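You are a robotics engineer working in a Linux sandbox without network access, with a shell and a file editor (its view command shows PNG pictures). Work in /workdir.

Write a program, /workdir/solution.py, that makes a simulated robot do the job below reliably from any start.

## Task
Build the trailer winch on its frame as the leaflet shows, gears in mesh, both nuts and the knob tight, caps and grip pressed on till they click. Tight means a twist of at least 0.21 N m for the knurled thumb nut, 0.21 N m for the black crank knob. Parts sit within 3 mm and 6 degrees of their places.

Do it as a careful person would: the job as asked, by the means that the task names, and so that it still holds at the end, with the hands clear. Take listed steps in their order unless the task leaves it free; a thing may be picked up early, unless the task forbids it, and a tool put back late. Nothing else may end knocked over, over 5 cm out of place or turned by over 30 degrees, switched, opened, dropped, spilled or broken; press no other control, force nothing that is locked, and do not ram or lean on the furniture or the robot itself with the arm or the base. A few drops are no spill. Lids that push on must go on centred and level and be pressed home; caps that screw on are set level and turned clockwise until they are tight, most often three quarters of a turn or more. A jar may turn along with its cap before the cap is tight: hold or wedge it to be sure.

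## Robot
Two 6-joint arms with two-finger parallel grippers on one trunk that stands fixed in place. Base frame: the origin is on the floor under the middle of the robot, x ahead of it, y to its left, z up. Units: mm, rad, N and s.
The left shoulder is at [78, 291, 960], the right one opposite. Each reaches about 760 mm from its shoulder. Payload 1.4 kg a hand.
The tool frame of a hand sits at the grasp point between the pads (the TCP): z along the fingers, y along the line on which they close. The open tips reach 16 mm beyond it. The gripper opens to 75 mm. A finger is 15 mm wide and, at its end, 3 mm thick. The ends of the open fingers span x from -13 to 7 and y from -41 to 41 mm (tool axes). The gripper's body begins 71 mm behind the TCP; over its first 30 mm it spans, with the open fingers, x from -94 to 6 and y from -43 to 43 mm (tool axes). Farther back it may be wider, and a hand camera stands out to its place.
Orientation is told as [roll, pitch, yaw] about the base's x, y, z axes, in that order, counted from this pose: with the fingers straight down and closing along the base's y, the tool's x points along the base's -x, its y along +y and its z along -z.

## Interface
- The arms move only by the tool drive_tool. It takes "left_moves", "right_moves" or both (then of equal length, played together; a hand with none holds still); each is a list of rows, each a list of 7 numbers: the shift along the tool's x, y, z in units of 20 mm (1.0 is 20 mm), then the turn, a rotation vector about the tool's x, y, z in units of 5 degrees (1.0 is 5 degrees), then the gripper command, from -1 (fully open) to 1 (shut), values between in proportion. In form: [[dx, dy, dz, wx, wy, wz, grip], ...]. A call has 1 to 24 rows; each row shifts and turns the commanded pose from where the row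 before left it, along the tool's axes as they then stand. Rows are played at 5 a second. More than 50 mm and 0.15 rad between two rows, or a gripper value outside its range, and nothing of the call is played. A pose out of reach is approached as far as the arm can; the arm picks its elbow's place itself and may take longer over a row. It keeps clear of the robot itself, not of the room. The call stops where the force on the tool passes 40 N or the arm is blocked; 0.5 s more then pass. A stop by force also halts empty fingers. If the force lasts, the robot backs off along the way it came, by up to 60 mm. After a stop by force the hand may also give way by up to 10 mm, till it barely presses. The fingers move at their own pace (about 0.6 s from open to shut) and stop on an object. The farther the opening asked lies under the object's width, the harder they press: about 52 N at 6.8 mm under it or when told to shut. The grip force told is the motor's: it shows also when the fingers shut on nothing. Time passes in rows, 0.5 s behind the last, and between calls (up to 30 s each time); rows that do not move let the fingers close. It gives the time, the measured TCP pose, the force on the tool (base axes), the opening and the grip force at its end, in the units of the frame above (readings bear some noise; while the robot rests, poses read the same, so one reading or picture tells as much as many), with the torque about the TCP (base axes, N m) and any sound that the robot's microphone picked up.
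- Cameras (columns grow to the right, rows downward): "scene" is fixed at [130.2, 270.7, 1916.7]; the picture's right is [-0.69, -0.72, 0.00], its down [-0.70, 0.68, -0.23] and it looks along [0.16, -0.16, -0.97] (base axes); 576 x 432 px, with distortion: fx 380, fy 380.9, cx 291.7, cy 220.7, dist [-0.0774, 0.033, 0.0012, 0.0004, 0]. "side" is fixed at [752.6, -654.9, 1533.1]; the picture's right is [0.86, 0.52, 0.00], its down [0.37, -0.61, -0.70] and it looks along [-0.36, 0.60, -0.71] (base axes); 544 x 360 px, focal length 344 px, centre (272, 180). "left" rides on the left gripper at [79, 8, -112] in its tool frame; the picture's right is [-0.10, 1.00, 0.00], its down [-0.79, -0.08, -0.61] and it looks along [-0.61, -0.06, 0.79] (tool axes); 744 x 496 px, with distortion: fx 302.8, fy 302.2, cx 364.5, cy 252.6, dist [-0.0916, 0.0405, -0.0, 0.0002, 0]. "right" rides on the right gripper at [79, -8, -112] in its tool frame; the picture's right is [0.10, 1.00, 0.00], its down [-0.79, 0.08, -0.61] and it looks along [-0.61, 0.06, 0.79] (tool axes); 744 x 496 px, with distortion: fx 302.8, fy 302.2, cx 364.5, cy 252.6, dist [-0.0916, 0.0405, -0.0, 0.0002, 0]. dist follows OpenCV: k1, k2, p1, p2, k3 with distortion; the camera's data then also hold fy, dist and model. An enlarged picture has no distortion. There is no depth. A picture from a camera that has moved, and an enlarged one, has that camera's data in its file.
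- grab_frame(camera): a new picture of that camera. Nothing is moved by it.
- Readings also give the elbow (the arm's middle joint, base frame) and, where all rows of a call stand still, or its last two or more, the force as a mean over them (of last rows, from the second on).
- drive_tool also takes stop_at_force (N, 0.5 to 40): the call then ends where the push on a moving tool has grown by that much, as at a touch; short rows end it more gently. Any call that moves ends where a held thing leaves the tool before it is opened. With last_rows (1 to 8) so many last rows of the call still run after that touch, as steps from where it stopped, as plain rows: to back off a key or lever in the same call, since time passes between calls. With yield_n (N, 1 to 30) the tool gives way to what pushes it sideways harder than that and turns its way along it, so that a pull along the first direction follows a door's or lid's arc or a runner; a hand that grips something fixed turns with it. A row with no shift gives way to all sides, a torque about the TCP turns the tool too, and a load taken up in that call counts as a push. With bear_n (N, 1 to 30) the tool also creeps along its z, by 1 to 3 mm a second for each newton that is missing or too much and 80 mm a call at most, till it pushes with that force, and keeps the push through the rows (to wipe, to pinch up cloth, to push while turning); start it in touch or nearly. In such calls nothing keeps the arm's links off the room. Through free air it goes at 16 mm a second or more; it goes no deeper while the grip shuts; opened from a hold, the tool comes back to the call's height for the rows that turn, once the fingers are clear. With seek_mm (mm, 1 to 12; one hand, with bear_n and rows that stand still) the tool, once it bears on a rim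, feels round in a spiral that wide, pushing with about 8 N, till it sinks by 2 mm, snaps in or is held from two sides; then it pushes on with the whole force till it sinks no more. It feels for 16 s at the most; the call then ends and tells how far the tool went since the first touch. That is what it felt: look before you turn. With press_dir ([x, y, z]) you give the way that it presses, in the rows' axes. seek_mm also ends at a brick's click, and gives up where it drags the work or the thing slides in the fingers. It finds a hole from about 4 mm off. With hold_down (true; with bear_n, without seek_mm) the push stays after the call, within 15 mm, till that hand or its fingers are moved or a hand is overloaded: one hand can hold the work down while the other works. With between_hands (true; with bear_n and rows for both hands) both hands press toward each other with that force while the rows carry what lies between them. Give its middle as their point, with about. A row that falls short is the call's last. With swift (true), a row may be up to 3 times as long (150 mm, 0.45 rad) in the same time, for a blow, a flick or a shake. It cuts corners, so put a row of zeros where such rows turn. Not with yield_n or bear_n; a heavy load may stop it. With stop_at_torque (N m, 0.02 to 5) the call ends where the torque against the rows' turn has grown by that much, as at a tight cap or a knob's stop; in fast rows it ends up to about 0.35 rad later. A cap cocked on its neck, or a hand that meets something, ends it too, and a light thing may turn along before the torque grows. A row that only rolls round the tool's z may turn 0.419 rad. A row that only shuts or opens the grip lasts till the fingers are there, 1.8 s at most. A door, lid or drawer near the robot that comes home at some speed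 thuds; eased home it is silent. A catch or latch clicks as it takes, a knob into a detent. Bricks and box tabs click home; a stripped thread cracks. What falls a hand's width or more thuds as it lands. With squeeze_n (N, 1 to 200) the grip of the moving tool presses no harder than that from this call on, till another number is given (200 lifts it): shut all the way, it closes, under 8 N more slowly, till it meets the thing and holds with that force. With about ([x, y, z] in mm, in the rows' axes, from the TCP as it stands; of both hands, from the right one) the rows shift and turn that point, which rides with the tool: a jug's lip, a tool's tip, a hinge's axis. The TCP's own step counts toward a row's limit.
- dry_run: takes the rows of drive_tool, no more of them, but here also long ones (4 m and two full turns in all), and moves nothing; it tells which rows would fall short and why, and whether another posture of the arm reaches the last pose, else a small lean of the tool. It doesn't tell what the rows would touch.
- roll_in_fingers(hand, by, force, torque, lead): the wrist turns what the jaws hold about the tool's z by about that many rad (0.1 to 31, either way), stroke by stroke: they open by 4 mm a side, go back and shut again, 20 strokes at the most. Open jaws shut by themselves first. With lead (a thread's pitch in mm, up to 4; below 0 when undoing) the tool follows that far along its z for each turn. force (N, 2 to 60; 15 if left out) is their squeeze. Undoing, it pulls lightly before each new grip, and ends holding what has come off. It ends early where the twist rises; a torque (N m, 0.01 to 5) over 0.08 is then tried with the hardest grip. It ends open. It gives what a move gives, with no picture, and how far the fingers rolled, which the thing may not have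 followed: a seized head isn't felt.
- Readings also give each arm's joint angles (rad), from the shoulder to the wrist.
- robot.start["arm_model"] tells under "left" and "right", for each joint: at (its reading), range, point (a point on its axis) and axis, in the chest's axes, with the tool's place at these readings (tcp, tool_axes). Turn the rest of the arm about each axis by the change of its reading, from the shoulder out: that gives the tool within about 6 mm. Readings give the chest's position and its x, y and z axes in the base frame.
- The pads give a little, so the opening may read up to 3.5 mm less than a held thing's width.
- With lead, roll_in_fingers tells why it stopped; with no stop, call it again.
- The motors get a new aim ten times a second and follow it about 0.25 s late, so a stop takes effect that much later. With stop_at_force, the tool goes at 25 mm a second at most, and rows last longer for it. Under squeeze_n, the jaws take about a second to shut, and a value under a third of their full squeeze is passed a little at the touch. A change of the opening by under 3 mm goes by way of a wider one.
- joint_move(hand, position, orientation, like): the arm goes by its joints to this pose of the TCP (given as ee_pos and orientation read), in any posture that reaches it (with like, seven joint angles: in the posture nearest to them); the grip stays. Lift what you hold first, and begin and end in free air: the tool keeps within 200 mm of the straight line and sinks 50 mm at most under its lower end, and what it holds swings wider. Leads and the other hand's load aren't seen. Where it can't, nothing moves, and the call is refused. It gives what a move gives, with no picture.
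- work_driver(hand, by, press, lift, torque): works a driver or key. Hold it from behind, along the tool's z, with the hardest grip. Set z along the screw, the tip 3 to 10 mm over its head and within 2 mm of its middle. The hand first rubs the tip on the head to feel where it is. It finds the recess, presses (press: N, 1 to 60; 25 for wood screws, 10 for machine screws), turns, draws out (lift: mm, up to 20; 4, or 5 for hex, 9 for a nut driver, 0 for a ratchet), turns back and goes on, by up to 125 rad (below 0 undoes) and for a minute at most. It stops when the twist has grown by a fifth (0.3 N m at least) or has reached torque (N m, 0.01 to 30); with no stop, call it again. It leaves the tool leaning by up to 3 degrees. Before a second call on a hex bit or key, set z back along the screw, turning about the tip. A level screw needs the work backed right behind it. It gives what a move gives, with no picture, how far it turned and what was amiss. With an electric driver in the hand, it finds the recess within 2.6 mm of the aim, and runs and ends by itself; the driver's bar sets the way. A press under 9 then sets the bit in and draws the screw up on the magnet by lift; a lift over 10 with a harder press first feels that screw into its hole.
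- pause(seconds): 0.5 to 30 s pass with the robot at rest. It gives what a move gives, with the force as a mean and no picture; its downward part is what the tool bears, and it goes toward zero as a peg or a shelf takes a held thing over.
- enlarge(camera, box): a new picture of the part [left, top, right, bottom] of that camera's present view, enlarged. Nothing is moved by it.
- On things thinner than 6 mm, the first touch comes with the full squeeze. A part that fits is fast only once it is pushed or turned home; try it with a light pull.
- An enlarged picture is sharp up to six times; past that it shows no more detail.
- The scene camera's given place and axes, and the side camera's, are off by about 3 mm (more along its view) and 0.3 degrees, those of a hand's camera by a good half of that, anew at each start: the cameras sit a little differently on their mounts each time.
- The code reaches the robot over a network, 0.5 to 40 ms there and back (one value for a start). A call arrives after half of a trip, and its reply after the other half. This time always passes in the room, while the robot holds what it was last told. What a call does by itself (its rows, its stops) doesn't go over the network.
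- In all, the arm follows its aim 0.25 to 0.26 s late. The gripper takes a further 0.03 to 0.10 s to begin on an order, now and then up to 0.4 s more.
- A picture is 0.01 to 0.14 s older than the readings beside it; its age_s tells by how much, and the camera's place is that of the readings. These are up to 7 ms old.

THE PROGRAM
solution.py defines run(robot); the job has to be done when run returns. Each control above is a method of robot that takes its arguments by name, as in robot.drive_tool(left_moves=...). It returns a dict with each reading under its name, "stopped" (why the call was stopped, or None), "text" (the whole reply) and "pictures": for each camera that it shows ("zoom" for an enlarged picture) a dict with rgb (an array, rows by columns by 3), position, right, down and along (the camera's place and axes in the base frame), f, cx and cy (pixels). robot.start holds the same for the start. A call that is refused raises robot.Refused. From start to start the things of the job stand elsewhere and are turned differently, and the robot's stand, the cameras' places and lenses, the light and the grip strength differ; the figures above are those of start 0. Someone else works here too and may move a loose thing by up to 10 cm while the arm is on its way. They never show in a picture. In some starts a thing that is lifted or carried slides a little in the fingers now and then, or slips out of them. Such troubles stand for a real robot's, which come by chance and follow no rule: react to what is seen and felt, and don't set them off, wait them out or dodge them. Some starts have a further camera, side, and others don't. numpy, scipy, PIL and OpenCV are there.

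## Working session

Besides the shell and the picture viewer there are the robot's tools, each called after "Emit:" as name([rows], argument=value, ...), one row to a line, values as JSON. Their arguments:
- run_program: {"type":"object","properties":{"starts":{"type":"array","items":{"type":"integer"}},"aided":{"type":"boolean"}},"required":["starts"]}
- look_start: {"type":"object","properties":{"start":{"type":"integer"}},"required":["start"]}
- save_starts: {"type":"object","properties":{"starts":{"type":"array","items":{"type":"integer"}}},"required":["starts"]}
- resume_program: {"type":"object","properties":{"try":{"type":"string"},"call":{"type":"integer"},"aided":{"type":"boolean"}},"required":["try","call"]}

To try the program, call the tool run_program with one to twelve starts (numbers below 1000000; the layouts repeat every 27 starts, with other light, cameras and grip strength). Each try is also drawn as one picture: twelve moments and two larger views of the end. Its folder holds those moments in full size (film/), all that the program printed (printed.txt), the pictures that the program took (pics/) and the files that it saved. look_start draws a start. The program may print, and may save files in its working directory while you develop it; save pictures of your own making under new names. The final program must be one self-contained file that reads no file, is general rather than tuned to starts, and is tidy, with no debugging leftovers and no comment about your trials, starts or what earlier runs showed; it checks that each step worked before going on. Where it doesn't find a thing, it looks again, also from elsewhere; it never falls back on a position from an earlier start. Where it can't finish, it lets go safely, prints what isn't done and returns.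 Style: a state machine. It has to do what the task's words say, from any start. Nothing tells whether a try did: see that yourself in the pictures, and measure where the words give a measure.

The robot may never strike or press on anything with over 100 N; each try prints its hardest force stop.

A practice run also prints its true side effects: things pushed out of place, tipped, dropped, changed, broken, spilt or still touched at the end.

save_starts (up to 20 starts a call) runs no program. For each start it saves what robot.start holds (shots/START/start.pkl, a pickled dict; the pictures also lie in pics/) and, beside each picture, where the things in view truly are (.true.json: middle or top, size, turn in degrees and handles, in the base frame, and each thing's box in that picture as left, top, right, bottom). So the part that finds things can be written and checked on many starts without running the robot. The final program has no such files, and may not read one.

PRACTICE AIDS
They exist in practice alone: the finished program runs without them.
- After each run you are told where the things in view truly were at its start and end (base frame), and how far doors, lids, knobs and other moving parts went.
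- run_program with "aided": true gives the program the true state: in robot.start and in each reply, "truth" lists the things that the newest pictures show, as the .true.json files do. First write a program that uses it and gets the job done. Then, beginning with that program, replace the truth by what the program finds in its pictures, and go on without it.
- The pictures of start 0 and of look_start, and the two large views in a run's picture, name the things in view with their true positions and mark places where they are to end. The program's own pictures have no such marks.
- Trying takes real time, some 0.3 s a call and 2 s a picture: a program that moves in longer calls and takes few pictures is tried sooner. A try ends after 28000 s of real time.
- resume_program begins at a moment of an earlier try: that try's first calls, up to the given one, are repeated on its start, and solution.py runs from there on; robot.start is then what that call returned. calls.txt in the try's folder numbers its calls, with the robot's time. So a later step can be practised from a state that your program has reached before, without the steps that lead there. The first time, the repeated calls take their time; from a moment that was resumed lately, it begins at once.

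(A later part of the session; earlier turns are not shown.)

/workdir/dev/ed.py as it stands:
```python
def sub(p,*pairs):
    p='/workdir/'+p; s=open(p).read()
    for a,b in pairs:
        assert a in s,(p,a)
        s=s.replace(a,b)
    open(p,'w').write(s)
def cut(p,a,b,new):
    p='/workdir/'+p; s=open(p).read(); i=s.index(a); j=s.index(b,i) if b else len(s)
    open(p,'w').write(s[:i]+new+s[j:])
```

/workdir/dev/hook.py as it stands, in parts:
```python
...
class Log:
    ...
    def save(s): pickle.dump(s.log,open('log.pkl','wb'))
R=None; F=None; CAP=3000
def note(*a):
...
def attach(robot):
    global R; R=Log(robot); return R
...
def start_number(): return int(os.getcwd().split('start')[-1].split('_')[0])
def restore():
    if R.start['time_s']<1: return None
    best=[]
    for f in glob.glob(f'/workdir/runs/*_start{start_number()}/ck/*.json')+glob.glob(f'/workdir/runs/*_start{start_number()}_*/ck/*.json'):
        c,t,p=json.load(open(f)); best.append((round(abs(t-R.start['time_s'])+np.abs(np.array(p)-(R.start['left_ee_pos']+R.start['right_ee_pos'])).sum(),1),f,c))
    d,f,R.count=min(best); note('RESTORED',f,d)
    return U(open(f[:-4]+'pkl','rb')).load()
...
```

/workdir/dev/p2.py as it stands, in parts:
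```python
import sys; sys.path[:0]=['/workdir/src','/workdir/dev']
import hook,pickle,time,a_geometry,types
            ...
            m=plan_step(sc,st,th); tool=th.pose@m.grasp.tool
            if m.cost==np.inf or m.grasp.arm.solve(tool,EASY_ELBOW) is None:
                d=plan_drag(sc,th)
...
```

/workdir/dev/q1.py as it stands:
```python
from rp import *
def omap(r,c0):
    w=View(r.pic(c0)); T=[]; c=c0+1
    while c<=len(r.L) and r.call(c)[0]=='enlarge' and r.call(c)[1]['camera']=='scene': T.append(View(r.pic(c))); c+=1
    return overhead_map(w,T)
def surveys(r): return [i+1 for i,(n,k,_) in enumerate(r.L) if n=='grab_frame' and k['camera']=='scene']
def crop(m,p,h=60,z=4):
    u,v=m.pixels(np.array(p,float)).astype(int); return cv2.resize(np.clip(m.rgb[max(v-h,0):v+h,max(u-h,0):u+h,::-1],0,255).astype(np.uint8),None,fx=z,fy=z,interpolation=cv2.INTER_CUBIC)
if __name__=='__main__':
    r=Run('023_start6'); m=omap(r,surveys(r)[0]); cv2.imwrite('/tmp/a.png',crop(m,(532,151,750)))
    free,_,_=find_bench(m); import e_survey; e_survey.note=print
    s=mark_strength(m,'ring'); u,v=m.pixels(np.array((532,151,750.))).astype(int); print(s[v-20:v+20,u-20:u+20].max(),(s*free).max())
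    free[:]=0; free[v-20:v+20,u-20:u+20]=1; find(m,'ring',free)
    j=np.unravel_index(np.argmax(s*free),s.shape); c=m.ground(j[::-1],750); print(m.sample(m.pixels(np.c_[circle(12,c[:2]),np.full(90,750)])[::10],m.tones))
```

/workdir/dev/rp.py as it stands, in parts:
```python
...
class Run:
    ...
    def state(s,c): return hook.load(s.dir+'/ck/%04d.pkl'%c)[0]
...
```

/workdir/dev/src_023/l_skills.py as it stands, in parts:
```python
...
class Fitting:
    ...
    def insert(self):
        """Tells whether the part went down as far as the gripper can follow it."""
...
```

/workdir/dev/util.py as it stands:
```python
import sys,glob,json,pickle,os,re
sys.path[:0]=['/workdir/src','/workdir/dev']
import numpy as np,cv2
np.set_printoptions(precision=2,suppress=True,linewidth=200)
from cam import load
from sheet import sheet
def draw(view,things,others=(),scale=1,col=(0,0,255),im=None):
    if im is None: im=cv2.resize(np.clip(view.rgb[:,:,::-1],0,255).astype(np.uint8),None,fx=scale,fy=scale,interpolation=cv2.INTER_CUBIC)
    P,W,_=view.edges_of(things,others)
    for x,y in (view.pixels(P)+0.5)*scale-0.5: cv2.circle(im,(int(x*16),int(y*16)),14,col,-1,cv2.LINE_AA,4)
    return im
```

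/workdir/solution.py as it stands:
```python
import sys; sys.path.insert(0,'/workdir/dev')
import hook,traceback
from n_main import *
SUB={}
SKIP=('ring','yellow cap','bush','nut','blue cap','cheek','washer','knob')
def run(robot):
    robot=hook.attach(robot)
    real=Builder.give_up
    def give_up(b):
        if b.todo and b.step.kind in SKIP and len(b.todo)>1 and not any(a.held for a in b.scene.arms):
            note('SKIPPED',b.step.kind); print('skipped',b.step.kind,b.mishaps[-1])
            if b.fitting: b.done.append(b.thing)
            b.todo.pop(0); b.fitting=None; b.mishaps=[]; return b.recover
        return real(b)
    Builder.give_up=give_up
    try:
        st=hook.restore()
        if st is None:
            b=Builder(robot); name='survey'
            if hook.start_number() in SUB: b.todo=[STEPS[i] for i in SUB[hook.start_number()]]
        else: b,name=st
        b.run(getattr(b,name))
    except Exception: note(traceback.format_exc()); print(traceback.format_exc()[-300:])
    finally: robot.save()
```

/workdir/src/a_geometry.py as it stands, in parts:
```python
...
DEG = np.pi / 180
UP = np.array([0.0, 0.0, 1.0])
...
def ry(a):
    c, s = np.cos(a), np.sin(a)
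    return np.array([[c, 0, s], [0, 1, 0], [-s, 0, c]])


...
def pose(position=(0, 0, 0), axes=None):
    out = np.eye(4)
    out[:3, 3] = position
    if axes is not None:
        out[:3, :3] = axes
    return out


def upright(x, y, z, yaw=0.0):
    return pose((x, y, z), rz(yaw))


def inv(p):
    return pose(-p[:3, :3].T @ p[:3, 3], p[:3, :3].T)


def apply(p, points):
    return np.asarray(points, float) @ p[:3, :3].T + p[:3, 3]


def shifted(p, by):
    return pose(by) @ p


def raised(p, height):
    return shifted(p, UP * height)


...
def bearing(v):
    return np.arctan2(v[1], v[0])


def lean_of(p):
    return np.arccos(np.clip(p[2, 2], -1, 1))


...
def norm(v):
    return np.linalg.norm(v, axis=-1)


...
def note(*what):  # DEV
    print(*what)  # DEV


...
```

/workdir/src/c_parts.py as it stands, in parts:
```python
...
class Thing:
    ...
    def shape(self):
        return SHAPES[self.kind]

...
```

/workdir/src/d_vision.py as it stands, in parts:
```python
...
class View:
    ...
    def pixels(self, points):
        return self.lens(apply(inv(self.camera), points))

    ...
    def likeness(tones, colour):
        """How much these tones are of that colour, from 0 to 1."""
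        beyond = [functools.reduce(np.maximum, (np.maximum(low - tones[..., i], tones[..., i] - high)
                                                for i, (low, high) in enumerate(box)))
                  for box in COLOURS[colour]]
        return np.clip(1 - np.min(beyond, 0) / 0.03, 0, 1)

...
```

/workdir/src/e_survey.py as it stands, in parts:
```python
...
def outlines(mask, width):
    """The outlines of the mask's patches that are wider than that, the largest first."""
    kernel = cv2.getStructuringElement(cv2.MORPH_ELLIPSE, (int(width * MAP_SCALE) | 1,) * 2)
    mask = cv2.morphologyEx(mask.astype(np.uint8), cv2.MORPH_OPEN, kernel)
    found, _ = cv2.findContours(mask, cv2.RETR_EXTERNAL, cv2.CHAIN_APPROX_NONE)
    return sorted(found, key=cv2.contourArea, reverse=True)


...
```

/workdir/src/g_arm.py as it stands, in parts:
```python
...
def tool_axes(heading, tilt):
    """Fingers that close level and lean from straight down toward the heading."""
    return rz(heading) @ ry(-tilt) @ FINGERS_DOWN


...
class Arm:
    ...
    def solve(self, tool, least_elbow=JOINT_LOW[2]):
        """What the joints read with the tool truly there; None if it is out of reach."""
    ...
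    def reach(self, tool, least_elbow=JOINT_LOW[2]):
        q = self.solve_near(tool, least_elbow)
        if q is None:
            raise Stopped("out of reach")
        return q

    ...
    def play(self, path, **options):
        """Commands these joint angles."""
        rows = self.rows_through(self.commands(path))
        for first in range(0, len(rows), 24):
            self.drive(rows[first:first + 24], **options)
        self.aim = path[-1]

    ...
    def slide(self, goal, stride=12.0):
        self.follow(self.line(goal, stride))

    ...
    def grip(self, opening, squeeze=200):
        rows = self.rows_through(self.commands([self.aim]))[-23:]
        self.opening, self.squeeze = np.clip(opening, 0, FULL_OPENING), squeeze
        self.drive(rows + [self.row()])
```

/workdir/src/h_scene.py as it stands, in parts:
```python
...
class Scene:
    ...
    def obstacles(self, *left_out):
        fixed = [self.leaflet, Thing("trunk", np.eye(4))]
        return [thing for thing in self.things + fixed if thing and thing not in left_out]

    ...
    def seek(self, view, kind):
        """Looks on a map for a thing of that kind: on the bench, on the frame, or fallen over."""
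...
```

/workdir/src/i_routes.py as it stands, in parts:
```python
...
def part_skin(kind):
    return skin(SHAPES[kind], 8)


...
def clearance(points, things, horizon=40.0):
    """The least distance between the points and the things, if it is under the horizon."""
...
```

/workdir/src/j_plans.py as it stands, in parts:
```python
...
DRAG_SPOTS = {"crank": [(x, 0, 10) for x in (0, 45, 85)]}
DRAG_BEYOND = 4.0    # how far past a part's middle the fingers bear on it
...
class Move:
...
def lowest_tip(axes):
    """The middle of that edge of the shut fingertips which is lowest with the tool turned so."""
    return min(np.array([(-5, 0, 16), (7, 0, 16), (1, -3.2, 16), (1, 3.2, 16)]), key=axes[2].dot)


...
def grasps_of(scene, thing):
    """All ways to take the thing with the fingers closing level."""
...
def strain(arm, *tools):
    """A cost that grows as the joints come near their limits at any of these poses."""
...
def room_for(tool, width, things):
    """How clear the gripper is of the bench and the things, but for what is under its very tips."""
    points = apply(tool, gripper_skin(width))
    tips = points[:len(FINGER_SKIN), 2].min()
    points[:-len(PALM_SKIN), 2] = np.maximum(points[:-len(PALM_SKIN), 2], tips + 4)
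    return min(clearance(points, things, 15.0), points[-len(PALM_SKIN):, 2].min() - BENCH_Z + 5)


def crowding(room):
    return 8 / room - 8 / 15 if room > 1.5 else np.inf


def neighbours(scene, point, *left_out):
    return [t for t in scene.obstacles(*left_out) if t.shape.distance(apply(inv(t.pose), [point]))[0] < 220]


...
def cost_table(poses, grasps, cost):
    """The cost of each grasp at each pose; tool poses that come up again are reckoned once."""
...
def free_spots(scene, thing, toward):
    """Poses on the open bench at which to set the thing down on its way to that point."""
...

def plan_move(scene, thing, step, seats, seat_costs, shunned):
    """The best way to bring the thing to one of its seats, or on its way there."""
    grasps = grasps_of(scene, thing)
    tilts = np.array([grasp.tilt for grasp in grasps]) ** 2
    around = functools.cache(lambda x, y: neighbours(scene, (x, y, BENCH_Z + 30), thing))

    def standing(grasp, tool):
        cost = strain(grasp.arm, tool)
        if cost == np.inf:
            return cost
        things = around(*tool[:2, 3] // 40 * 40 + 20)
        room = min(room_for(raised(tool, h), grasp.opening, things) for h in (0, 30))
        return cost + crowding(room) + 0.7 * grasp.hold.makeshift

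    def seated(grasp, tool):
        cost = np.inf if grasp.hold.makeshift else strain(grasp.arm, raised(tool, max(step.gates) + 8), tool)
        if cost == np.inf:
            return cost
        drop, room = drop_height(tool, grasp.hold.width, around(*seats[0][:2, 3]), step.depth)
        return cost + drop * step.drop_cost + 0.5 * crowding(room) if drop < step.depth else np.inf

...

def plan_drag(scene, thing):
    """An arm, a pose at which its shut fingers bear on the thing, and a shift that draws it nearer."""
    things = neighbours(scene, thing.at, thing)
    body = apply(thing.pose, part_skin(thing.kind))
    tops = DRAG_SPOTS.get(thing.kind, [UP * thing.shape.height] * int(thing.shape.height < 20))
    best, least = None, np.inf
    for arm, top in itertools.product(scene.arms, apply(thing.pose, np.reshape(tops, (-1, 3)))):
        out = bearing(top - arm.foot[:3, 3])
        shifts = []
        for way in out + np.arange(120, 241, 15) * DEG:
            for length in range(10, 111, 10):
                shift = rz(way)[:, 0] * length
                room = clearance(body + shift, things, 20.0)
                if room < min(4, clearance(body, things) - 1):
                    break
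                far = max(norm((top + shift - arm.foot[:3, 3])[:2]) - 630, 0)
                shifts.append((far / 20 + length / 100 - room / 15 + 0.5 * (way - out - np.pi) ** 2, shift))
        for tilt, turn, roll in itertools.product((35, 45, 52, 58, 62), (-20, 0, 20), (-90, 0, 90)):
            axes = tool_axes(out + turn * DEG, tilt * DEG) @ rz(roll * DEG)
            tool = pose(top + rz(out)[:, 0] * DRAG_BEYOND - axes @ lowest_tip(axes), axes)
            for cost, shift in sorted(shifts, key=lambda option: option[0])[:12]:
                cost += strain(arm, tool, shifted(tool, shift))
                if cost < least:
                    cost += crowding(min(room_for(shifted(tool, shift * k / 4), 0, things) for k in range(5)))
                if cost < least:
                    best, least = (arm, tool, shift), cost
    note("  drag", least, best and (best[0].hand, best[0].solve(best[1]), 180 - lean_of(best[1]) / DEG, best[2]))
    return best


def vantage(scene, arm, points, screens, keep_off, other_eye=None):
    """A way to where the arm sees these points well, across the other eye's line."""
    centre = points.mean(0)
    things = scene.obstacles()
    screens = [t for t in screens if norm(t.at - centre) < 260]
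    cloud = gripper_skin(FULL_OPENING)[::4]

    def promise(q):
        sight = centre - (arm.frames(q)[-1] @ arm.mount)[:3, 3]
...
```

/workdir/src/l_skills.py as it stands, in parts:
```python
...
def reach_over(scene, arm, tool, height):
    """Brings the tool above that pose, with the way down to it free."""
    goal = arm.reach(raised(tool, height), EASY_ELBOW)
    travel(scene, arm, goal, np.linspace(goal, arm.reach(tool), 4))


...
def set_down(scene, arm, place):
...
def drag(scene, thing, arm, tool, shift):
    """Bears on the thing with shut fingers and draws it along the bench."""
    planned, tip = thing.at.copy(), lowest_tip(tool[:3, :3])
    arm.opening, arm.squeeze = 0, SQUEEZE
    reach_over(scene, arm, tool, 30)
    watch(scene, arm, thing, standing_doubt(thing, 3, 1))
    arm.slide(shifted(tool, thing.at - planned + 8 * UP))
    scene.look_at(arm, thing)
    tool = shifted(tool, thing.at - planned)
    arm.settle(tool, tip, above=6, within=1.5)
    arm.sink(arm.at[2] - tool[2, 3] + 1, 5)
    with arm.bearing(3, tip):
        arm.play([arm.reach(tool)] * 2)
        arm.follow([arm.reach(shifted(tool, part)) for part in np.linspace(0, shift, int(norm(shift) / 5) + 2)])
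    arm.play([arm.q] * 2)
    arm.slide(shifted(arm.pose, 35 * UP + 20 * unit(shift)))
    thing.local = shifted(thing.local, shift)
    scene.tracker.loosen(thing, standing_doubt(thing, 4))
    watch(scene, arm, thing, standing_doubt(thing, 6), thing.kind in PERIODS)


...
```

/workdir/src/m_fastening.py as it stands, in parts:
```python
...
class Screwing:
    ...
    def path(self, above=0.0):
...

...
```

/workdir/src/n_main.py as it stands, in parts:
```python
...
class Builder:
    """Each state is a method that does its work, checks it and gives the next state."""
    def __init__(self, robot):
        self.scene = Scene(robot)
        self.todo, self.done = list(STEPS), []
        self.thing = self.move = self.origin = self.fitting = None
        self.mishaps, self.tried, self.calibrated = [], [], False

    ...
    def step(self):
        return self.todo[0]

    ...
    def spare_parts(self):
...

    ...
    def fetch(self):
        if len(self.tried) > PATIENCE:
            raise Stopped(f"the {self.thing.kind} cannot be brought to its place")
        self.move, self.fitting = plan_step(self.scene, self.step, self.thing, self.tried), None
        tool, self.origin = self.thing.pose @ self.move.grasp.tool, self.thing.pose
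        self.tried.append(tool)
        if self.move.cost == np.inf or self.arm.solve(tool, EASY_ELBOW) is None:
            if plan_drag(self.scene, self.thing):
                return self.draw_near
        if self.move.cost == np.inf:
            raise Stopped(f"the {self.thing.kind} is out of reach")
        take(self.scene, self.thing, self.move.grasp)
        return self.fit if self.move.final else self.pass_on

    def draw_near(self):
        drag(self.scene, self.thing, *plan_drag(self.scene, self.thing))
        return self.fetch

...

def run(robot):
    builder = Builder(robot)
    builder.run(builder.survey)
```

```bash
cd /workdir; cat > /tmp/e4.py <<'E'
import sys; sys.path.insert(0,'/workdir/dev')
from ed import *
cut('src/j_plans.py','    around = functools.cache','    def seated(','''    standing, around_seat = taking_cost(scene, thing), neighbours(scene, seats[0][:3, 3], thing)

''')
sub('src/j_plans.py',('around(*seats[0][:2, 3])','around_seat'),
('def plan_move(','''def taking_cost(scene, thing):
    """A function that gives the cost of taking the thing with a grasp, the tool at a given pose."""
    around = functools.cache(lambda x, y: neighbours(scene, (x, y, BENCH_Z + 30), thing))

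    def cost(grasp, tool):
        effort = strain(grasp.arm, tool)
        if effort == np.inf:
            return effort
        things = around(*tool[:2, 3] // 40 * 40 + 20)
        room = min(room_for(raised(tool, h), grasp.opening, things) for h in (0, 30))
        return effort + crowding(room) + 0.7 * grasp.hold.makeshift

    return cost


def plan_move('''))
cut('src/j_plans.py','def plan_drag','def vantage','''def free_shifts(scene, thing, way):
    """Shifts along the bench, about that way, for which the thing has room; each with a cost."""
    things, body = neighbours(scene, thing.at, thing), apply(thing.pose, part_skin(thing.kind))
    grasps, standing = grasps_of(scene, thing)[::3], taking_cost(scene, thing)
    needed, shifts = min(4, clearance(body, things) - 1), []
    for turn in np.arange(-60, 61, 20) * DEG:
        steps = np.outer(np.arange(5, 101, 5), rz(way + turn)[:, 0])
        free = list(itertools.takewhile(lambda shift: clearance(body + shift, things, 5.0) > needed, steps))
        for shift in free[:2:-4]:
            there = cost_table([shifted(thing.pose, shift)], grasps, standing).min()
            shifts.append((min(there, 9 - norm(shift) / 30) + norm(shift) / 150 + 0.5 * turn ** 2, shift))
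    return sorted(shifts, key=lambda option: option[0])


def plan_drag(scene, thing):
    """An arm, a pose at which its shut fingers bear on the thing, and a shift that draws it nearer."""
    things, best, least = neighbours(scene, thing.at, thing), None, np.inf
    tops = DRAG_SPOTS.get(thing.kind, [UP * thing.shape.height] * int(thing.shape.height < 20))
    for arm in scene.arms:
        out, tools = bearing(thing.at - arm.foot[:3, 3]), []
        for top, tilt, turn, roll in itertools.product(tops, (35, 45, 52, 58, 62), (-20, 0, 20), (-90, 0, 90)):
            axes = tool_axes(out + turn * DEG, tilt * DEG) @ rz(roll * DEG)
            tool = pose(apply(thing.pose, top) + rz(out)[:, 0] * DRAG_BEYOND - axes @ lowest_tip(axes), axes)
            tools += [tool] * (arm.solve(tool) is not None)
        for (cost, shift), tool in itertools.product(tools and free_shifts(scene, thing, out + np.pi), tools):
            if cost < least:
                cost += strain(arm, tool, shifted(tool, shift))
            if cost < least:
                cost += crowding(min(room_for(shifted(tool, shift * k / 4), 0, things) for k in range(5)))
            if cost < least:
                best, least = (arm, tool, shift), cost
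    note("  drag", least, best and (best[0].hand, best[0].solve(best[1]), 180 - lean_of(best[1]) / DEG, best[2]))
    return best


''')
sub('src/n_main.py',('''        if self.move.cost == np.inf or self.arm.solve(tool, EASY_ELBOW) is None:
            if plan_drag(self.scene, self.thing):
                return self.draw_near
''','''        if self.move.cost == np.inf or self.arm.solve(tool, EASY_ELBOW + (0.15 if self.mishaps else -0.05)) is None:
            self.dragging = plan_drag(self.scene, self.thing)
            if self.dragging:
                return self.draw_near
'''),('*plan_drag(self.scene, self.thing))','*self.dragging)'),
('self.origin = self.fitting = None','self.dragging = self.origin = self.fitting = None'))
sub('dev/p2.py',('EASY_ELBOW','0.61'))
sub('src/l_skills.py',('''    arm.play([arm.q] * 2)
    arm.slide(shifted(arm.pose, 35''','''    note("  dragged", apply(arm.pose, tip) - apply(shifted(tool, shift), tip), arm.force)
    arm.play([arm.q] * 2)
    arm.slide(shifted(arm.pose, 35'''),
('''        arm.play([arm.reach(tool)] * 2)
''','''        arm.play([arm.reach(tool)] * 2)
        note("  bearing", apply(arm.pose, tip) - apply(tool, tip), arm.force)
'''))
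E
python3 /tmp/e4.py; python3 dev/p2.py 18 > /tmp/o1.txt 2>&1 & python3 dev/p2.py 14 2>&1 | tail -8; wait; tail /tmp/o1.txt
```

```text
14 frame [525. 122.] -90 152s ring DRAGl t58 e1.04 [-38. -12.] l49/3.2 | crank DRAGl t35 e1.18 [-17.  47.] l20/8.1 l20/0.7
18 frame [518. 112.] -90 121s pawl r0/4.9 l45/2.4 | nut DRAGr t45 e0.97 [-91. -41.] l45/1.8 | crank r57/6.6 r45/0.9 | knob DRAGr t62 e1.06 [-60.  -6.] r45/1.8
```

```bash
cd /workdir; cat > dev/drv2.py <<'E'
import sys; sys.path.insert(0,'/workdir/dev')
import hook,traceback
from n_main import *
# (step index, mode): far = fetch the farthest only; lie/flat/deck = practice drop; search = hands' search
JOBS={18:[(12,'far'),(16,'far')],9:[(12,'far')],14:[(5,'far'),(15,'far')],
      0:[(8,'lie'),(17,'lie'),(4,'lie')],2:[(0,'flat'),(6,'deck'),(7,'search'),(10,'flat')]}
def drop(b,mode):
    sc,arm,th=b.scene,b.arm,b.thing
    if mode=='deck': P=[sc.one('frame').pose@upright(60,25,0,y*DEG) for y in range(0,360,15)]
    elif th.kind=='plate': P=[b.origin@upright(25,20,0,0.15)]
    else: P=free_spots(sc,th,th.at)
    tools=[raised(p,25)@inv(th.local) for p in P]
    if mode=='lie': tools=[t@pose(axes=ry(a)) for t in tools for a in(-.6,.6)]
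    tool=min(tools,key=lambda t:strain(arm,t)+crowding(room_for(t,60,sc.obstacles(th)))-clearance(apply(t@th.local,part_skin(th.kind))*(1,1,0)+745*UP,sc.obstacles(th),80)/20)
    reach_over(sc,arm,tool,10); arm.slide(tool); note('PRACTICE DROP',mode,th.at); arm.grip(70); arm.slide(raised(arm.pose,40)); arm.grip(0)
def run(robot):
    robot=hook.attach(robot)
    try:
        st=hook.restore()
        if st is None:
            b=Builder(robot); name='survey'; b.jobs=JOBS[hook.start_number()]; b.todo=[STEPS[i] for i,m in b.jobs]; b.dropped=set()
        else: b,name=st
        mode=lambda:b.jobs[-len(b.todo)][1]
        fit0,choose0,pass0=Builder.fit,Builder.choose,Builder.pass_on
        def maybe_drop():
            if mode() in('lie','flat','deck') and len(b.todo) not in b.dropped: b.dropped.add(len(b.todo)); drop(b,mode())
        def pass_on(b): maybe_drop(); return pass0(b)
        def fit(b):
            maybe_drop()
            if mode()=='far' or b.step.kind in('grip','plate'): note('HELD OK'); set_down(b.scene,b.arm,b.origin); return b.tick_off
            return fit0(b)
        def choose(b):
            if mode()=='search' and len(b.todo) not in b.dropped:
                b.dropped.add(len(b.todo)); t=b.spare_parts()[0]; note('FORGET',t.at); b.scene.things.remove(t)
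            n=choose0(b)
            if mode()=='far': b.thing=max(b.spare_parts(),key=lambda t:min(norm(t.at-a.foot[:3,3]) for a in b.scene.arms))
            return n
        Builder.fit,Builder.choose,Builder.pass_on=fit,choose,pass_on
        import k_steps,n_main
        seat0=k_steps.seat_of
        def seat_of(sc,step,yaw=0.0):
            if step.guide!='frame': return sc.one('frame').pose@upright(32.5+115*(step.guide=='crank'),0,step.seat+(95 if step.guide=='crank' else -15),yaw*(step.kind!='crank'))
            return seat0(sc,step,yaw)
        k_steps.seat_of=n_main.seat_of=seat_of
        b.run(getattr(b,name))
    except Exception: note(traceback.format_exc()); print(traceback.format_exc()[-300:])
    finally: robot.save()
E
sed -i 's/^R=None; F=None; CAP=3000/R=None; F=None; CAP=3600/' dev/hook.py; sed -i 's/^def run(robot):/hook.CAP=800\ndef run(robot):/' dev/drv2.py; cp dev/drv2.py solution.py
```

```text
(no output)
```

Emit:
run_program(starts=[18,9,14,0,2], aided=true)

```text
start 18: the program ran to its end; ended at 573 s after 321 calls; force stops 0; side effects: none; picture: runs/024_start18/film.png
truly, at the start (base frame, mm): nylon thrust washer middle [404.0, 343.0, 760.0], turned -108.0 degrees; nylon thrust washer middle [387.0, 289.0, 760.0], turned -108.0 degrees; geared strap drum middle [600.0, 296.0, 765.0], turned -100.0 degrees; drum cheek middle [511.0, 635.0, 746.0], turned 51.0 degrees; pinion shaft middle [470.0, -75.0, 809.0], turned -101.0 degrees; ratchet ring middle [419.0, 192.0, 745.0], turned -48.0 degrees; red pawl middle [537.0, -192.0, 745.0], turned 112.0 degrees; spacer tube middle [631.0, -144.0, 775.0], turned 126.0 degrees; spacer tube middle [390.0, -104.0, 775.0], turned 1.0 degrees; upper side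 plate middle [485.0, 415.0, 756.0], turned -90.0 degrees; bronze bush middle [374.0, 600.0, 746.0], turned -92.0 degrees; winch crank middle [785.0, -110.0, 765.0], turned 156.0 degrees; knurled thumb nut middle [386.0, -331.0, 747.0], turned -3.0 degrees; knurled thumb nut middle [641.0, -40.0, 747.0], turned -36.0 degrees; black crank knob middle [765.0, -232.0, 748.0], turned -37.0 degrees; yellow pawl cap middle [591.0, -177.0, 746.0], turned -123.0 degrees
truly, at the end (base frame, mm): nylon thrust washer middle [404.0, 343.0, 760.0], turned -108.0 degrees; nylon thrust washer middle [387.0, 289.0, 760.0], turned -108.0 degrees; geared strap drum middle [600.0, 296.0, 765.0], turned -100.0 degrees; drum cheek middle [511.0, 635.0, 746.0], turned 51.0 degrees; pinion shaft middle [470.0, -75.0, 809.0], turned -101.0 degrees; ratchet ring middle [419.0, 192.0, 745.0], turned -48.0 degrees; red pawl middle [537.0, -192.0, 745.0], turned 112.0 degrees; spacer tube middle [631.0, -144.0, 775.0], turned 126.0 degrees; spacer tube middle [390.0, -104.0, 775.0], turned 1.0 degrees; upper side plate middle [485.0, 415.0, 756.0], turned -90.0 degrees; bronze bush middle [374.0, 600.0, 746.0], turned -92.0 degrees; winch crank middle [785.0, -110.0, 765.0], turned 156.0 degrees; knurled thumb nut middle [386.0, -331.0, 747.0], turned -3.0 degrees; knurled thumb nut middle [639.0, -21.0, 755.0], turned -4.0 degrees; black crank knob middle [765.0, -232.0, 748.0], turned -37.0 degrees; yellow pawl cap middle [591.0, -177.0, 746.0], turned -123.0 degrees
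Stopped: the nut is out of reach. Not done: nut, knob

start 9: the program ran to its end; ended at 572 s after 412 calls; force stops 0; side effects: none; picture: runs/024_start9/film.png
truly, at the start (base frame, mm): nylon thrust washer middle [344.0, 407.0, 760.0], turned -73.0 degrees; nylon thrust washer middle [361.0, 354.0, 760.0], turned -73.0 degrees; geared strap drum middle [579.0, 381.0, 765.0], turned -82.0 degrees; drum cheek middle [586.0, 603.0, 746.0], turned 56.0 degrees; pinion shaft middle [525.0, -62.0, 809.0], turned -91.0 degrees; ratchet ring middle [334.0, 530.0, 745.0], turned 18.0 degrees; red pawl middle [345.0, -174.0, 745.0], turned -3.0 degrees; spacer tube middle [375.0, 90.0, 775.0], turned -173.0 degrees; spacer tube middle [381.0, 15.0, 775.0], turned -168.0 degrees; upper side plate middle [459.0, 448.0, 756.0], turned -88.0 degrees; bronze bush middle [611.0, 504.0, 746.0], turned 138.0 degrees; winch crank middle [611.0, 16.0, 765.0], turned -93.0 degrees; knurled thumb nut middle [352.0, 160.0, 747.0], turned 46.0 degrees; knurled thumb nut middle [714.0, -58.0, 747.0], turned -146.0 degrees; black crank knob middle [675.0, -136.0, 748.0], turned -97.0 degrees; yellow pawl cap middle [520.0, -288.0, 746.0], turned 54.0 degrees
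truly, at the end (base frame, mm): nylon thrust washer middle [344.0, 407.0, 760.0], turned -73.0 degrees; nylon thrust washer middle [361.0, 354.0, 760.0], turned -73.0 degrees; geared strap drum middle [579.0, 381.0, 765.0], turned -82.0 degrees; drum cheek middle [586.0, 603.0, 746.0], turned 56.0 degrees; pinion shaft middle [525.0, -62.0, 809.0], turned -92.0 degrees; ratchet ring middle [334.0, 530.0, 745.0], turned 18.0 degrees; red pawl middle [345.0, -174.0, 745.0], turned -3.0 degrees; spacer tube middle [375.0, 90.0, 775.0], turned -173.0 degrees; spacer tube middle [381.0, 15.0, 775.0], turned -168.0 degrees; upper side plate middle [459.0, 448.0, 756.0], turned -88.0 degrees; bronze bush middle [611.0, 504.0, 746.0], turned 138.0 degrees; winch crank middle [611.0, 16.0, 765.0], turned -93.0 degrees; knurled thumb nut middle [352.0, 160.0, 747.0], turned 46.0 degrees; knurled thumb nut middle [721.0, -56.0, 747.0], turned -145.0 degrees; black crank knob middle [674.0, -139.0, 748.0], turned -96.0 degrees; yellow pawl cap middle [520.0, -288.0, 746.0], turned 54.0 degrees
Stopped: the nut cannot be brought to its place. Not done: nut

start 14: the program ran to its end; ended at 197 s after 120 calls; force stops 0; side effects: none; picture: runs/024_start14/film.png
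truly, at the start (base frame, mm): nylon thrust washer middle [388.0, 433.0, 760.0], turned -100.0 degrees; nylon thrust washer middle [379.0, 378.0, 760.0], turned -100.0 degrees; geared strap drum middle [619.0, 370.0, 765.0], turned -162.0 degrees; drum cheek middle [605.0, 619.0, 746.0], turned 122.0 degrees; pinion shaft middle [602.0, -65.0, 809.0], turned -58.0 degrees; ratchet ring middle [727.0, 489.0, 745.0], turned -158.0 degrees; red pawl middle [413.0, -64.0, 745.0], turned -41.0 degrees; spacer tube middle [678.0, -250.0, 775.0], turned 125.0 degrees; spacer tube middle [456.0, -190.0, 775.0], turned -4.0 degrees; upper side plate middle [478.0, 409.0, 756.0], turned -91.0 degrees; bronze bush middle [366.0, 236.0, 746.0], turned -93.0 degrees; winch crank middle [644.0, 126.0, 765.0], turned -122.0 degrees; knurled thumb nut middle [557.0, -189.0, 747.0], turned -41.0 degrees; knurled thumb nut middle [563.0, -132.0, 747.0], turned 76.0 degrees; black crank knob middle [538.0, -388.0, 748.0], turned -162.0 degrees; yellow pawl cap middle [482.0, -130.0, 746.0], turned -39.0 degrees
truly, at the end (base frame, mm): nylon thrust washer middle [388.0, 433.0, 760.0], turned -100.0 degrees; nylon thrust washer middle [379.0, 378.0, 760.0], turned -100.0 degrees; geared strap drum middle [619.0, 370.0, 765.0], turned -162.0 degrees; drum cheek middle [605.0, 619.0, 746.0], turned 122.0 degrees; pinion shaft middle [602.0, -65.0, 809.0], turned -58.0 degrees; ratchet ring middle [655.0, 470.0, 745.0], turned -152.0 degrees; red pawl middle [413.0, -64.0, 745.0], turned -41.0 degrees; spacer tube middle [678.0, -250.0, 775.0], turned 125.0 degrees; spacer tube middle [456.0, -190.0, 775.0], turned -4.0 degrees; upper side plate middle [478.0, 409.0, 756.0],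 turned -91.0 degrees; bronze bush middle [366.0, 236.0, 746.0], turned -93.0 degrees; winch crank middle [390.0, 112.0, 765.0], turned -61.0 degrees; knurled thumb nut middle [557.0, -189.0, 747.0], turned -41.0 degrees; knurled thumb nut middle [563.0, -132.0, 747.0], turned 76.0 degrees; black crank knob middle [538.0, -388.0, 748.0], turned -162.0 degrees; yellow pawl cap middle [482.0, -130.0, 746.0], turned -39.0 degrees
The winch is built.

start 0: the program ran to its end; ended at 482 s after 299 calls; force stops 0; side effects: none; picture: runs/024_start0/film.png
truly, at the start (base frame, mm): nylon thrust washer middle [337.0, 473.0, 760.0], turned -88.0 degrees; nylon thrust washer middle [338.0, 417.0, 760.0], turned -88.0 degrees; geared strap drum middle [599.0, 124.0, 765.0], turned -6.0 degrees; drum cheek middle [596.0, 285.0, 746.0], turned -173.0 degrees; pinion shaft middle [559.0, -45.0, 809.0], turned -128.0 degrees; ratchet ring middle [322.0, 553.0, 745.0], turned -22.0 degrees; red pawl middle [623.0, -127.0, 745.0], turned 139.0 degrees; spacer tube middle [362.0, 1.0, 775.0], turned -31.0 degrees; spacer tube middle [401.0, -257.0, 775.0], turned 161.0 degrees; upper side plate middle [442.0, 514.0, 756.0], turned -78.0 degrees; bronze bush middle [365.0, 255.0, 746.0], turned 122.0 degrees; winch crank middle [493.0, -198.0, 765.0], turned -69.0 degrees; knurled thumb nut middle [433.0, -45.0, 747.0], turned -30.0 degrees; knurled thumb nut middle [636.0, 4.0, 747.0], turned 112.0 degrees; black crank knob middle [553.0, -373.0, 748.0], turned 40.0 degrees; yellow pawl cap middle [442.0, -303.0, 746.0], turned -103.0 degrees
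truly, at the end (base frame, mm): nylon thrust washer middle [337.0, 473.0, 760.0], turned -88.0 degrees; nylon thrust washer middle [338.0, 417.0, 760.0], turned -88.0 degrees; geared strap drum middle [599.0, 124.0, 765.0], turned -6.0 degrees; drum cheek middle [596.0, 285.0, 746.0], turned -173.0 degrees; pinion shaft middle [470.0, 128.0, 813.0], turned -103.0 degrees; ratchet ring middle [322.0, 553.0, 745.0], turned -22.0 degrees; red pawl middle [623.0, -127.0, 745.0], turned 139.0 degrees; spacer tube middle [470.0, 265.0, 799.0], turned 143.0 degrees; spacer tube middle [401.0, -257.0, 775.0], turned 161.0 degrees; upper side plate middle [442.0, 514.0, 756.0], turned -78.0 degrees; bronze bush middle [365.0, 255.0, 746.0], turned 122.0 degrees; winch crank middle [493.0, -198.0, 765.0], turned -69.0 degrees; knurled thumb nut middle [433.0, -45.0, 747.0], turned -30.0 degrees; knurled thumb nut middle [636.0, 4.0, 747.0], turned 112.0 degrees; black crank knob middle [553.0, -373.0, 748.0], turned 40.0 degrees; yellow pawl cap middle [442.0, -303.0, 746.0], turned -103.0 degrees
The winch is built.

start 2: the program ran to its end; ended at 508 s after 339 calls; force stops 0; side effects: none; picture: runs/024_start2/film.png
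truly, at the start (base frame, mm): nylon thrust washer middle [319.0, 336.0, 760.0], turned -114.0 degrees; nylon thrust washer middle [297.0, 285.0, 760.0], turned -114.0 degrees; geared strap drum middle [299.0, 80.0, 765.0], turned -43.0 degrees; drum cheek middle [602.0, 244.0, 746.0], turned 99.0 degrees; pinion shaft middle [488.0, -184.0, 809.0], turned -80.0 degrees; ratchet ring middle [269.0, 429.0, 745.0], turned 118.0 degrees; red pawl middle [576.0, -211.0, 745.0], turned -48.0 degrees; spacer tube middle [429.0, -391.0, 775.0], turned -121.0 degrees; spacer tube middle [615.0, -331.0, 775.0], turned 117.0 degrees; upper side plate middle [417.0, 343.0, 756.0], turned -103.0 degrees; bronze bush middle [361.0, 545.0, 746.0], turned 120.0 degrees; winch crank middle [376.0, -228.0, 765.0], turned -68.0 degrees; knurled thumb nut middle [529.0, -78.0, 747.0], turned -178.0 degrees; knurled thumb nut middle [441.0, -340.0, 747.0], turned -167.0 degrees; black crank knob middle [546.0, -370.0, 748.0], turned 76.0 degrees; yellow pawl cap middle [573.0, -481.0, 746.0], turned -137.0 degrees
truly, at the end (base frame, mm): nylon thrust washer middle [319.0, 336.0, 760.0], turned -114.0 degrees; nylon thrust washer middle [420.0, 40.0, 765.0], turned -96.0 degrees; geared strap drum middle [299.0, 80.0, 765.0], turned -43.0 degrees; drum cheek middle [602.0, 244.0, 746.0], turned 99.0 degrees; pinion shaft middle [488.0, -184.0, 809.0], turned -80.0 degrees; ratchet ring middle [269.0, 429.0, 745.0], turned 118.0 degrees; red pawl middle [399.0, -49.0, 780.0], turned -87.0 degrees; spacer tube middle [429.0, -391.0, 775.0], turned -121.0 degrees; spacer tube middle [615.0, -331.0, 775.0], turned 117.0 degrees; upper side plate middle [420.0, 312.0, 756.0], turned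 -95.0 degrees; bronze bush middle [361.0, 545.0, 746.0], turned 120.0 degrees; winch crank middle [376.0, -228.0, 765.0], turned -68.0 degrees; knurled thumb nut middle [529.0, -78.0, 747.0], turned -178.0 degrees; knurled thumb nut middle [441.0, -340.0, 747.0], turned -167.0 degrees; black crank knob middle [546.0, -370.0, 748.0], turned 76.0 degrees; yellow pawl cap middle [400.0, -62.0, 791.0], turned -93.0 degrees
The winch is built.
```

```bash
cd /workdir; for s in 0 2; do echo == $s; grep -E "MISHAP|PRACTICE|FORGET|HELD|lying|  ->|CHECK |CHECKPOINT (search|exam)" runs/024_start$s/notes.txt | sed -E 's/ +/ /g' | cut -c1-110; done; for s in 14 9 18; do echo == $s; grep -E "MISHAP|drag|bearing|HELD" runs/024_start$s/notes.txt | sed -E 's/ +/ /g; s/np.float64//; s/array//g' | cut -c1-170 | head -9; done
```

```text
== 0
[16 8] lying tube [0.17 0.19 0.2 0.23 0.14 0.17]
[16 8] lying tube [0.17 0.19 0.2 0.23 0.14 0.17]
[39 65] -> left tilt 0 cost 0.5 True heading -45 -15 [362.38 1.47 740. ] [469.94 266.31 764.07]
[54 91] PRACTICE DROP lie [337.56 140.75 778.27]
[57 95] MISHAP Lost('the tube has slipped out') 
[78 113] lying tube [0.27 0.26 0.17 0.19 0.14 0.16 0.2 0.23 0.18 0.15]
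[78 113] lying tube [0.27 0.26 0.17 0.19 0.14 0.16 0.2 0.23 0.18 0.15]
[78 113] CHECKPOINT examine tube
[84 132] -> right tilt 60 cost 5.9 False heading 100 85 [371.04 130.3 749.5 ] [343.82 147.85 749.5 ]
[109 174] -> left tilt 50 cost 1.4 True heading -94 0 [342.81 147.72 749.5 ] [470.04 266.36 764.13]
[147 235] CHECK tube[np.True_, np.True_] [ 0.14 -0.18 -0.28 0.29 0.05 -0.28] [ 0.9 -0.6 -2.3] 28.1
[147 235] -> right tilt 30 cost 0.7 True heading 15 45 [ 385.24 -195.34 740. ] [470.44 13.93 869.25]
[161 261] PRACTICE DROP lie [ 306.09 -351.37 771.1 ]
[164 265] MISHAP Lost('the grip has slipped out') 
[184 278] lying grip [0.5 0.51 0.17 0.16 0.22 0.21 0.14 0.15]
[184 278] CHECKPOINT examine grip
[189 295] -> right tilt 70 cost 4.1 True heading -8 150 [ 375.4 -360.12 753.4 ] [470.52 13.83 869.22]
[202 321] HELD OK
[212 333] CHECKPOINT examine shaft
[216 339] -> right tilt 40 cost 0.6 True heading -20 78 [558.93 -42.24 744.08] [470.21 128.62 748.79]
[230 370] PRACTICE DROP lie [ 303.51 -239.76 775.9 ]
[233 374] MISHAP Lost('the shaft has slipped out') 
[252 385] lying shaft [0.1 0.23 0.02 0.02 0.02 0.02]
[252 385] CHECKPOINT examine shaft
[258 402] -> right tilt 75 cost 2.4 True heading 47 42 [ 318.45 -207.56 754.26] [470.18 128.66 748.79]
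[296 465] CHECK shaft[np.True_, np.True_] [ 0.04 -0.29 -0.33 0.09 -0.05 -0.25] [-0.3 0.1 -1.2] 23.3
== 2
[38 62] -> left tilt 0 cost 0.6 True heading 30 30 [290.86 290.02 759.02] [414. 43.81 764.04]
[52 90] PRACTICE DROP flat [279.92 -38.64 765.96]
[55 94] MISHAP Lost('the washer has slipped out') 
[75 111] CHECKPOINT examine washer
[81 127] -> left tilt 0 cost 0.5 True heading -60 30 [275.62 -34.98 740.22] [414.01 43.91 764.04]
[124 196] CHECK washer[np.True_, np.True_] [-0.03 -0.01 0.07 -0.13 -0.04 0.14] [ 0.2 -0.1 -0.5] 39.4
[124 196] -> right tilt 35 cost 1.0 True heading 42 2 [ 578. -217.02 740. ] [393.7 -58.03 776.07]
[140 222] PRACTICE DROP deck [436.94 -47.82 788.9 ]
[143 226] MISHAP Lost('the pawl has slipped out') 
[163 244] CHECKPOINT examine pawl
[169 263] -> left tilt 35 cost 2.8 True heading -29 2 [433.85 -45.5 764.07] [393.53 -58.03 776.1 ]
[209 323] CHECK pawl[np.True_, np.True_] [-0.09 0.67 -0.74 0.23 -1.94 2.05] [ 0.9 -0.3 -1.5] 52.5
[209 323] FORGET [ 565.39 -475.85 740. ]
[209 323] CHECKPOINT search yellow cap
[225 356] CHECKPOINT examine yellow cap
[229 362] -> right tilt 20 cost 1.0 True heading -15 30 [ 567.18 -476.75 740.02] [393.41 -57.83 786.18]
[270 415] CHECK yellow cap[np.True_, np.True_] [ 0.08 -0.17 -0.85 -0.09 0.01 0.13] [-0.4 -0.7 -1.2] 24.7
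[270 415] -> left tilt 10 cost 0.5 True heading -103 -90 [411.44 346.04 754. ] [413.63 14.02 834.12]
[284 434] PRACTICE DROP flat [419.31 318.65 775.8 ]
[287 438] MISHAP Lost('the plate has slipped out') 
[308 459] CHECKPOINT examine plate
[314 475] -> left tilt 20 cost 0.8 True heading -95 -90 [419.33 315.35 754.01] [413.73 14.05 834.11]
[327 492] HELD OK
== 14
[38 60] drag 0.8102077909284422 ('left', ([ 0.37, 1.26, 1.08, -0.16, -0.05, -1.58]), (52.0), ([-76.57, -23.19, 0. ]))
[48 76] bearing [-1. 0.54 -1.9 ] [0.8 0. 2.9]
[49 80] dragged [ 0.05 0.42 -2.31] [2. 0.3 1.6]
[66 104] HELD OK
[108 175] HELD OK
== 9
[38 63] drag 1.7661877957310823 ('right', ([ 0.25, 1.35, 0.98, -0.16, 0.11, 1.53]), (58.000000000000014), ([-18.78, -6.88, 0. ]))
[47 81] bearing [-1.88 -0.68 -2.89] [-2.2 -0.2 3.5]
[48 83] dragged [ 1.01 -0.88 -2.57] [2. 1.3 2.1]
[52 87] drag 1.7337944717644183 ('right', ([ 0.35, 1.33, 1.02, -0.15, -0.27, 1.78]), (58.000000000000014), ([-37.62, -13.58, 0. ]))
[61 102] bearing [-1.83 -0.59 -2.65] [-0.5 0.3 3.1]
[62 104] dragged [ -6.07 -1.47 -16.12] [ 3.7 1.9 -1. ]
[67 108] drag 2.1576678451028695 ('right', ([ 0.26, 1.37, 0.94, -0.14, 0.11, 1.53]), (58.000000000000014), ([-18.78, -6.87, 0. ]))
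[76 123] bearing [-2.06 -1.4 -2.35] [2.6 0.7 1.7]
[77 125] dragged [-0.17 -1.67 -3.22] [1.8 0.2 2.2]
== 18
[39 66] drag 3.153710014858661 ('left', ([-0.51, 1.36, 0.66, 0.56, 0.18, -1.83]), (35.0), ([ 0.67, 100. , 0. ]))
[48 90] bearing [-2.02 -1.23 -1.88] [ 2.1 -1.4 4.4]
[49 95] dragged [-12.33 -11.48 -14.08] [ 2.3 -2.6 0.8]
[54 98] MISHAP Lost('the nut is not in sight') 
[83 136] MISHAP Lost('the nut is not in sight') 
[126 203] MISHAP Lost('the fingers missed the nut') 
[153 231] drag 1.364424588738773 ('right', ([0.41, 0.99, 1.35, 0.22, 0.12, 1.5 ]), (35.0), ([-12.52, -15.59, 0. ]))
[160 255] MISHAP Lost('the nut is not in sight') 
[189 295] MISHAP Lost('the nut is not in sight') 
```

```bash
cd /workdir/dev; cat > r3.py <<'E'
from q1 import *
import e_survey,h_scene
from util import draw
r=Run('024_start0'); S=surveys(r); print(S, sorted(glob.glob(r.dir+'/ck/*.pkl'))[-12:][0])
ims=[]
for c,ck,kind in((S[1],78,'tube'),(S[3],252,'shaft')):
    m=omap(r,c); sc=r.state(ck).scene; t=[t for t in sc.all(kind) if t.lying][0]; sc.things.remove(t)
    def fl(view,kind,free):
        global F; F=free; return []
    h_scene.find_lying=fl; sc.seek(m,kind)
    im=draw(m,[t]); u,v=m.pixels(apply(t.pose,UP*t.shape.height/2)).astype(int)
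    ims.append(np.hstack([crop(m,apply(t.pose,UP*t.shape.height/2),110,2),cv2.resize(im[v-110:v+110,u-110:u+110],None,fx=2,fy=2)]))
im=m.rgb[...,::-1].clip(0,255).astype(np.uint8).copy(); cv2.drawContours(im,outlines(F&(m.likeness(m.tones,'bench')<.5),7),-1,(0,0,255),3)
cv2.imwrite('/workdir/view/r3a.png',np.vstack([cv2.resize(im,(880,518))]+ims))
E
python3 r3.py
```

```text
[3, 65, 171, 239] /workdir/runs/024_start0/ck/0189.pkl
```

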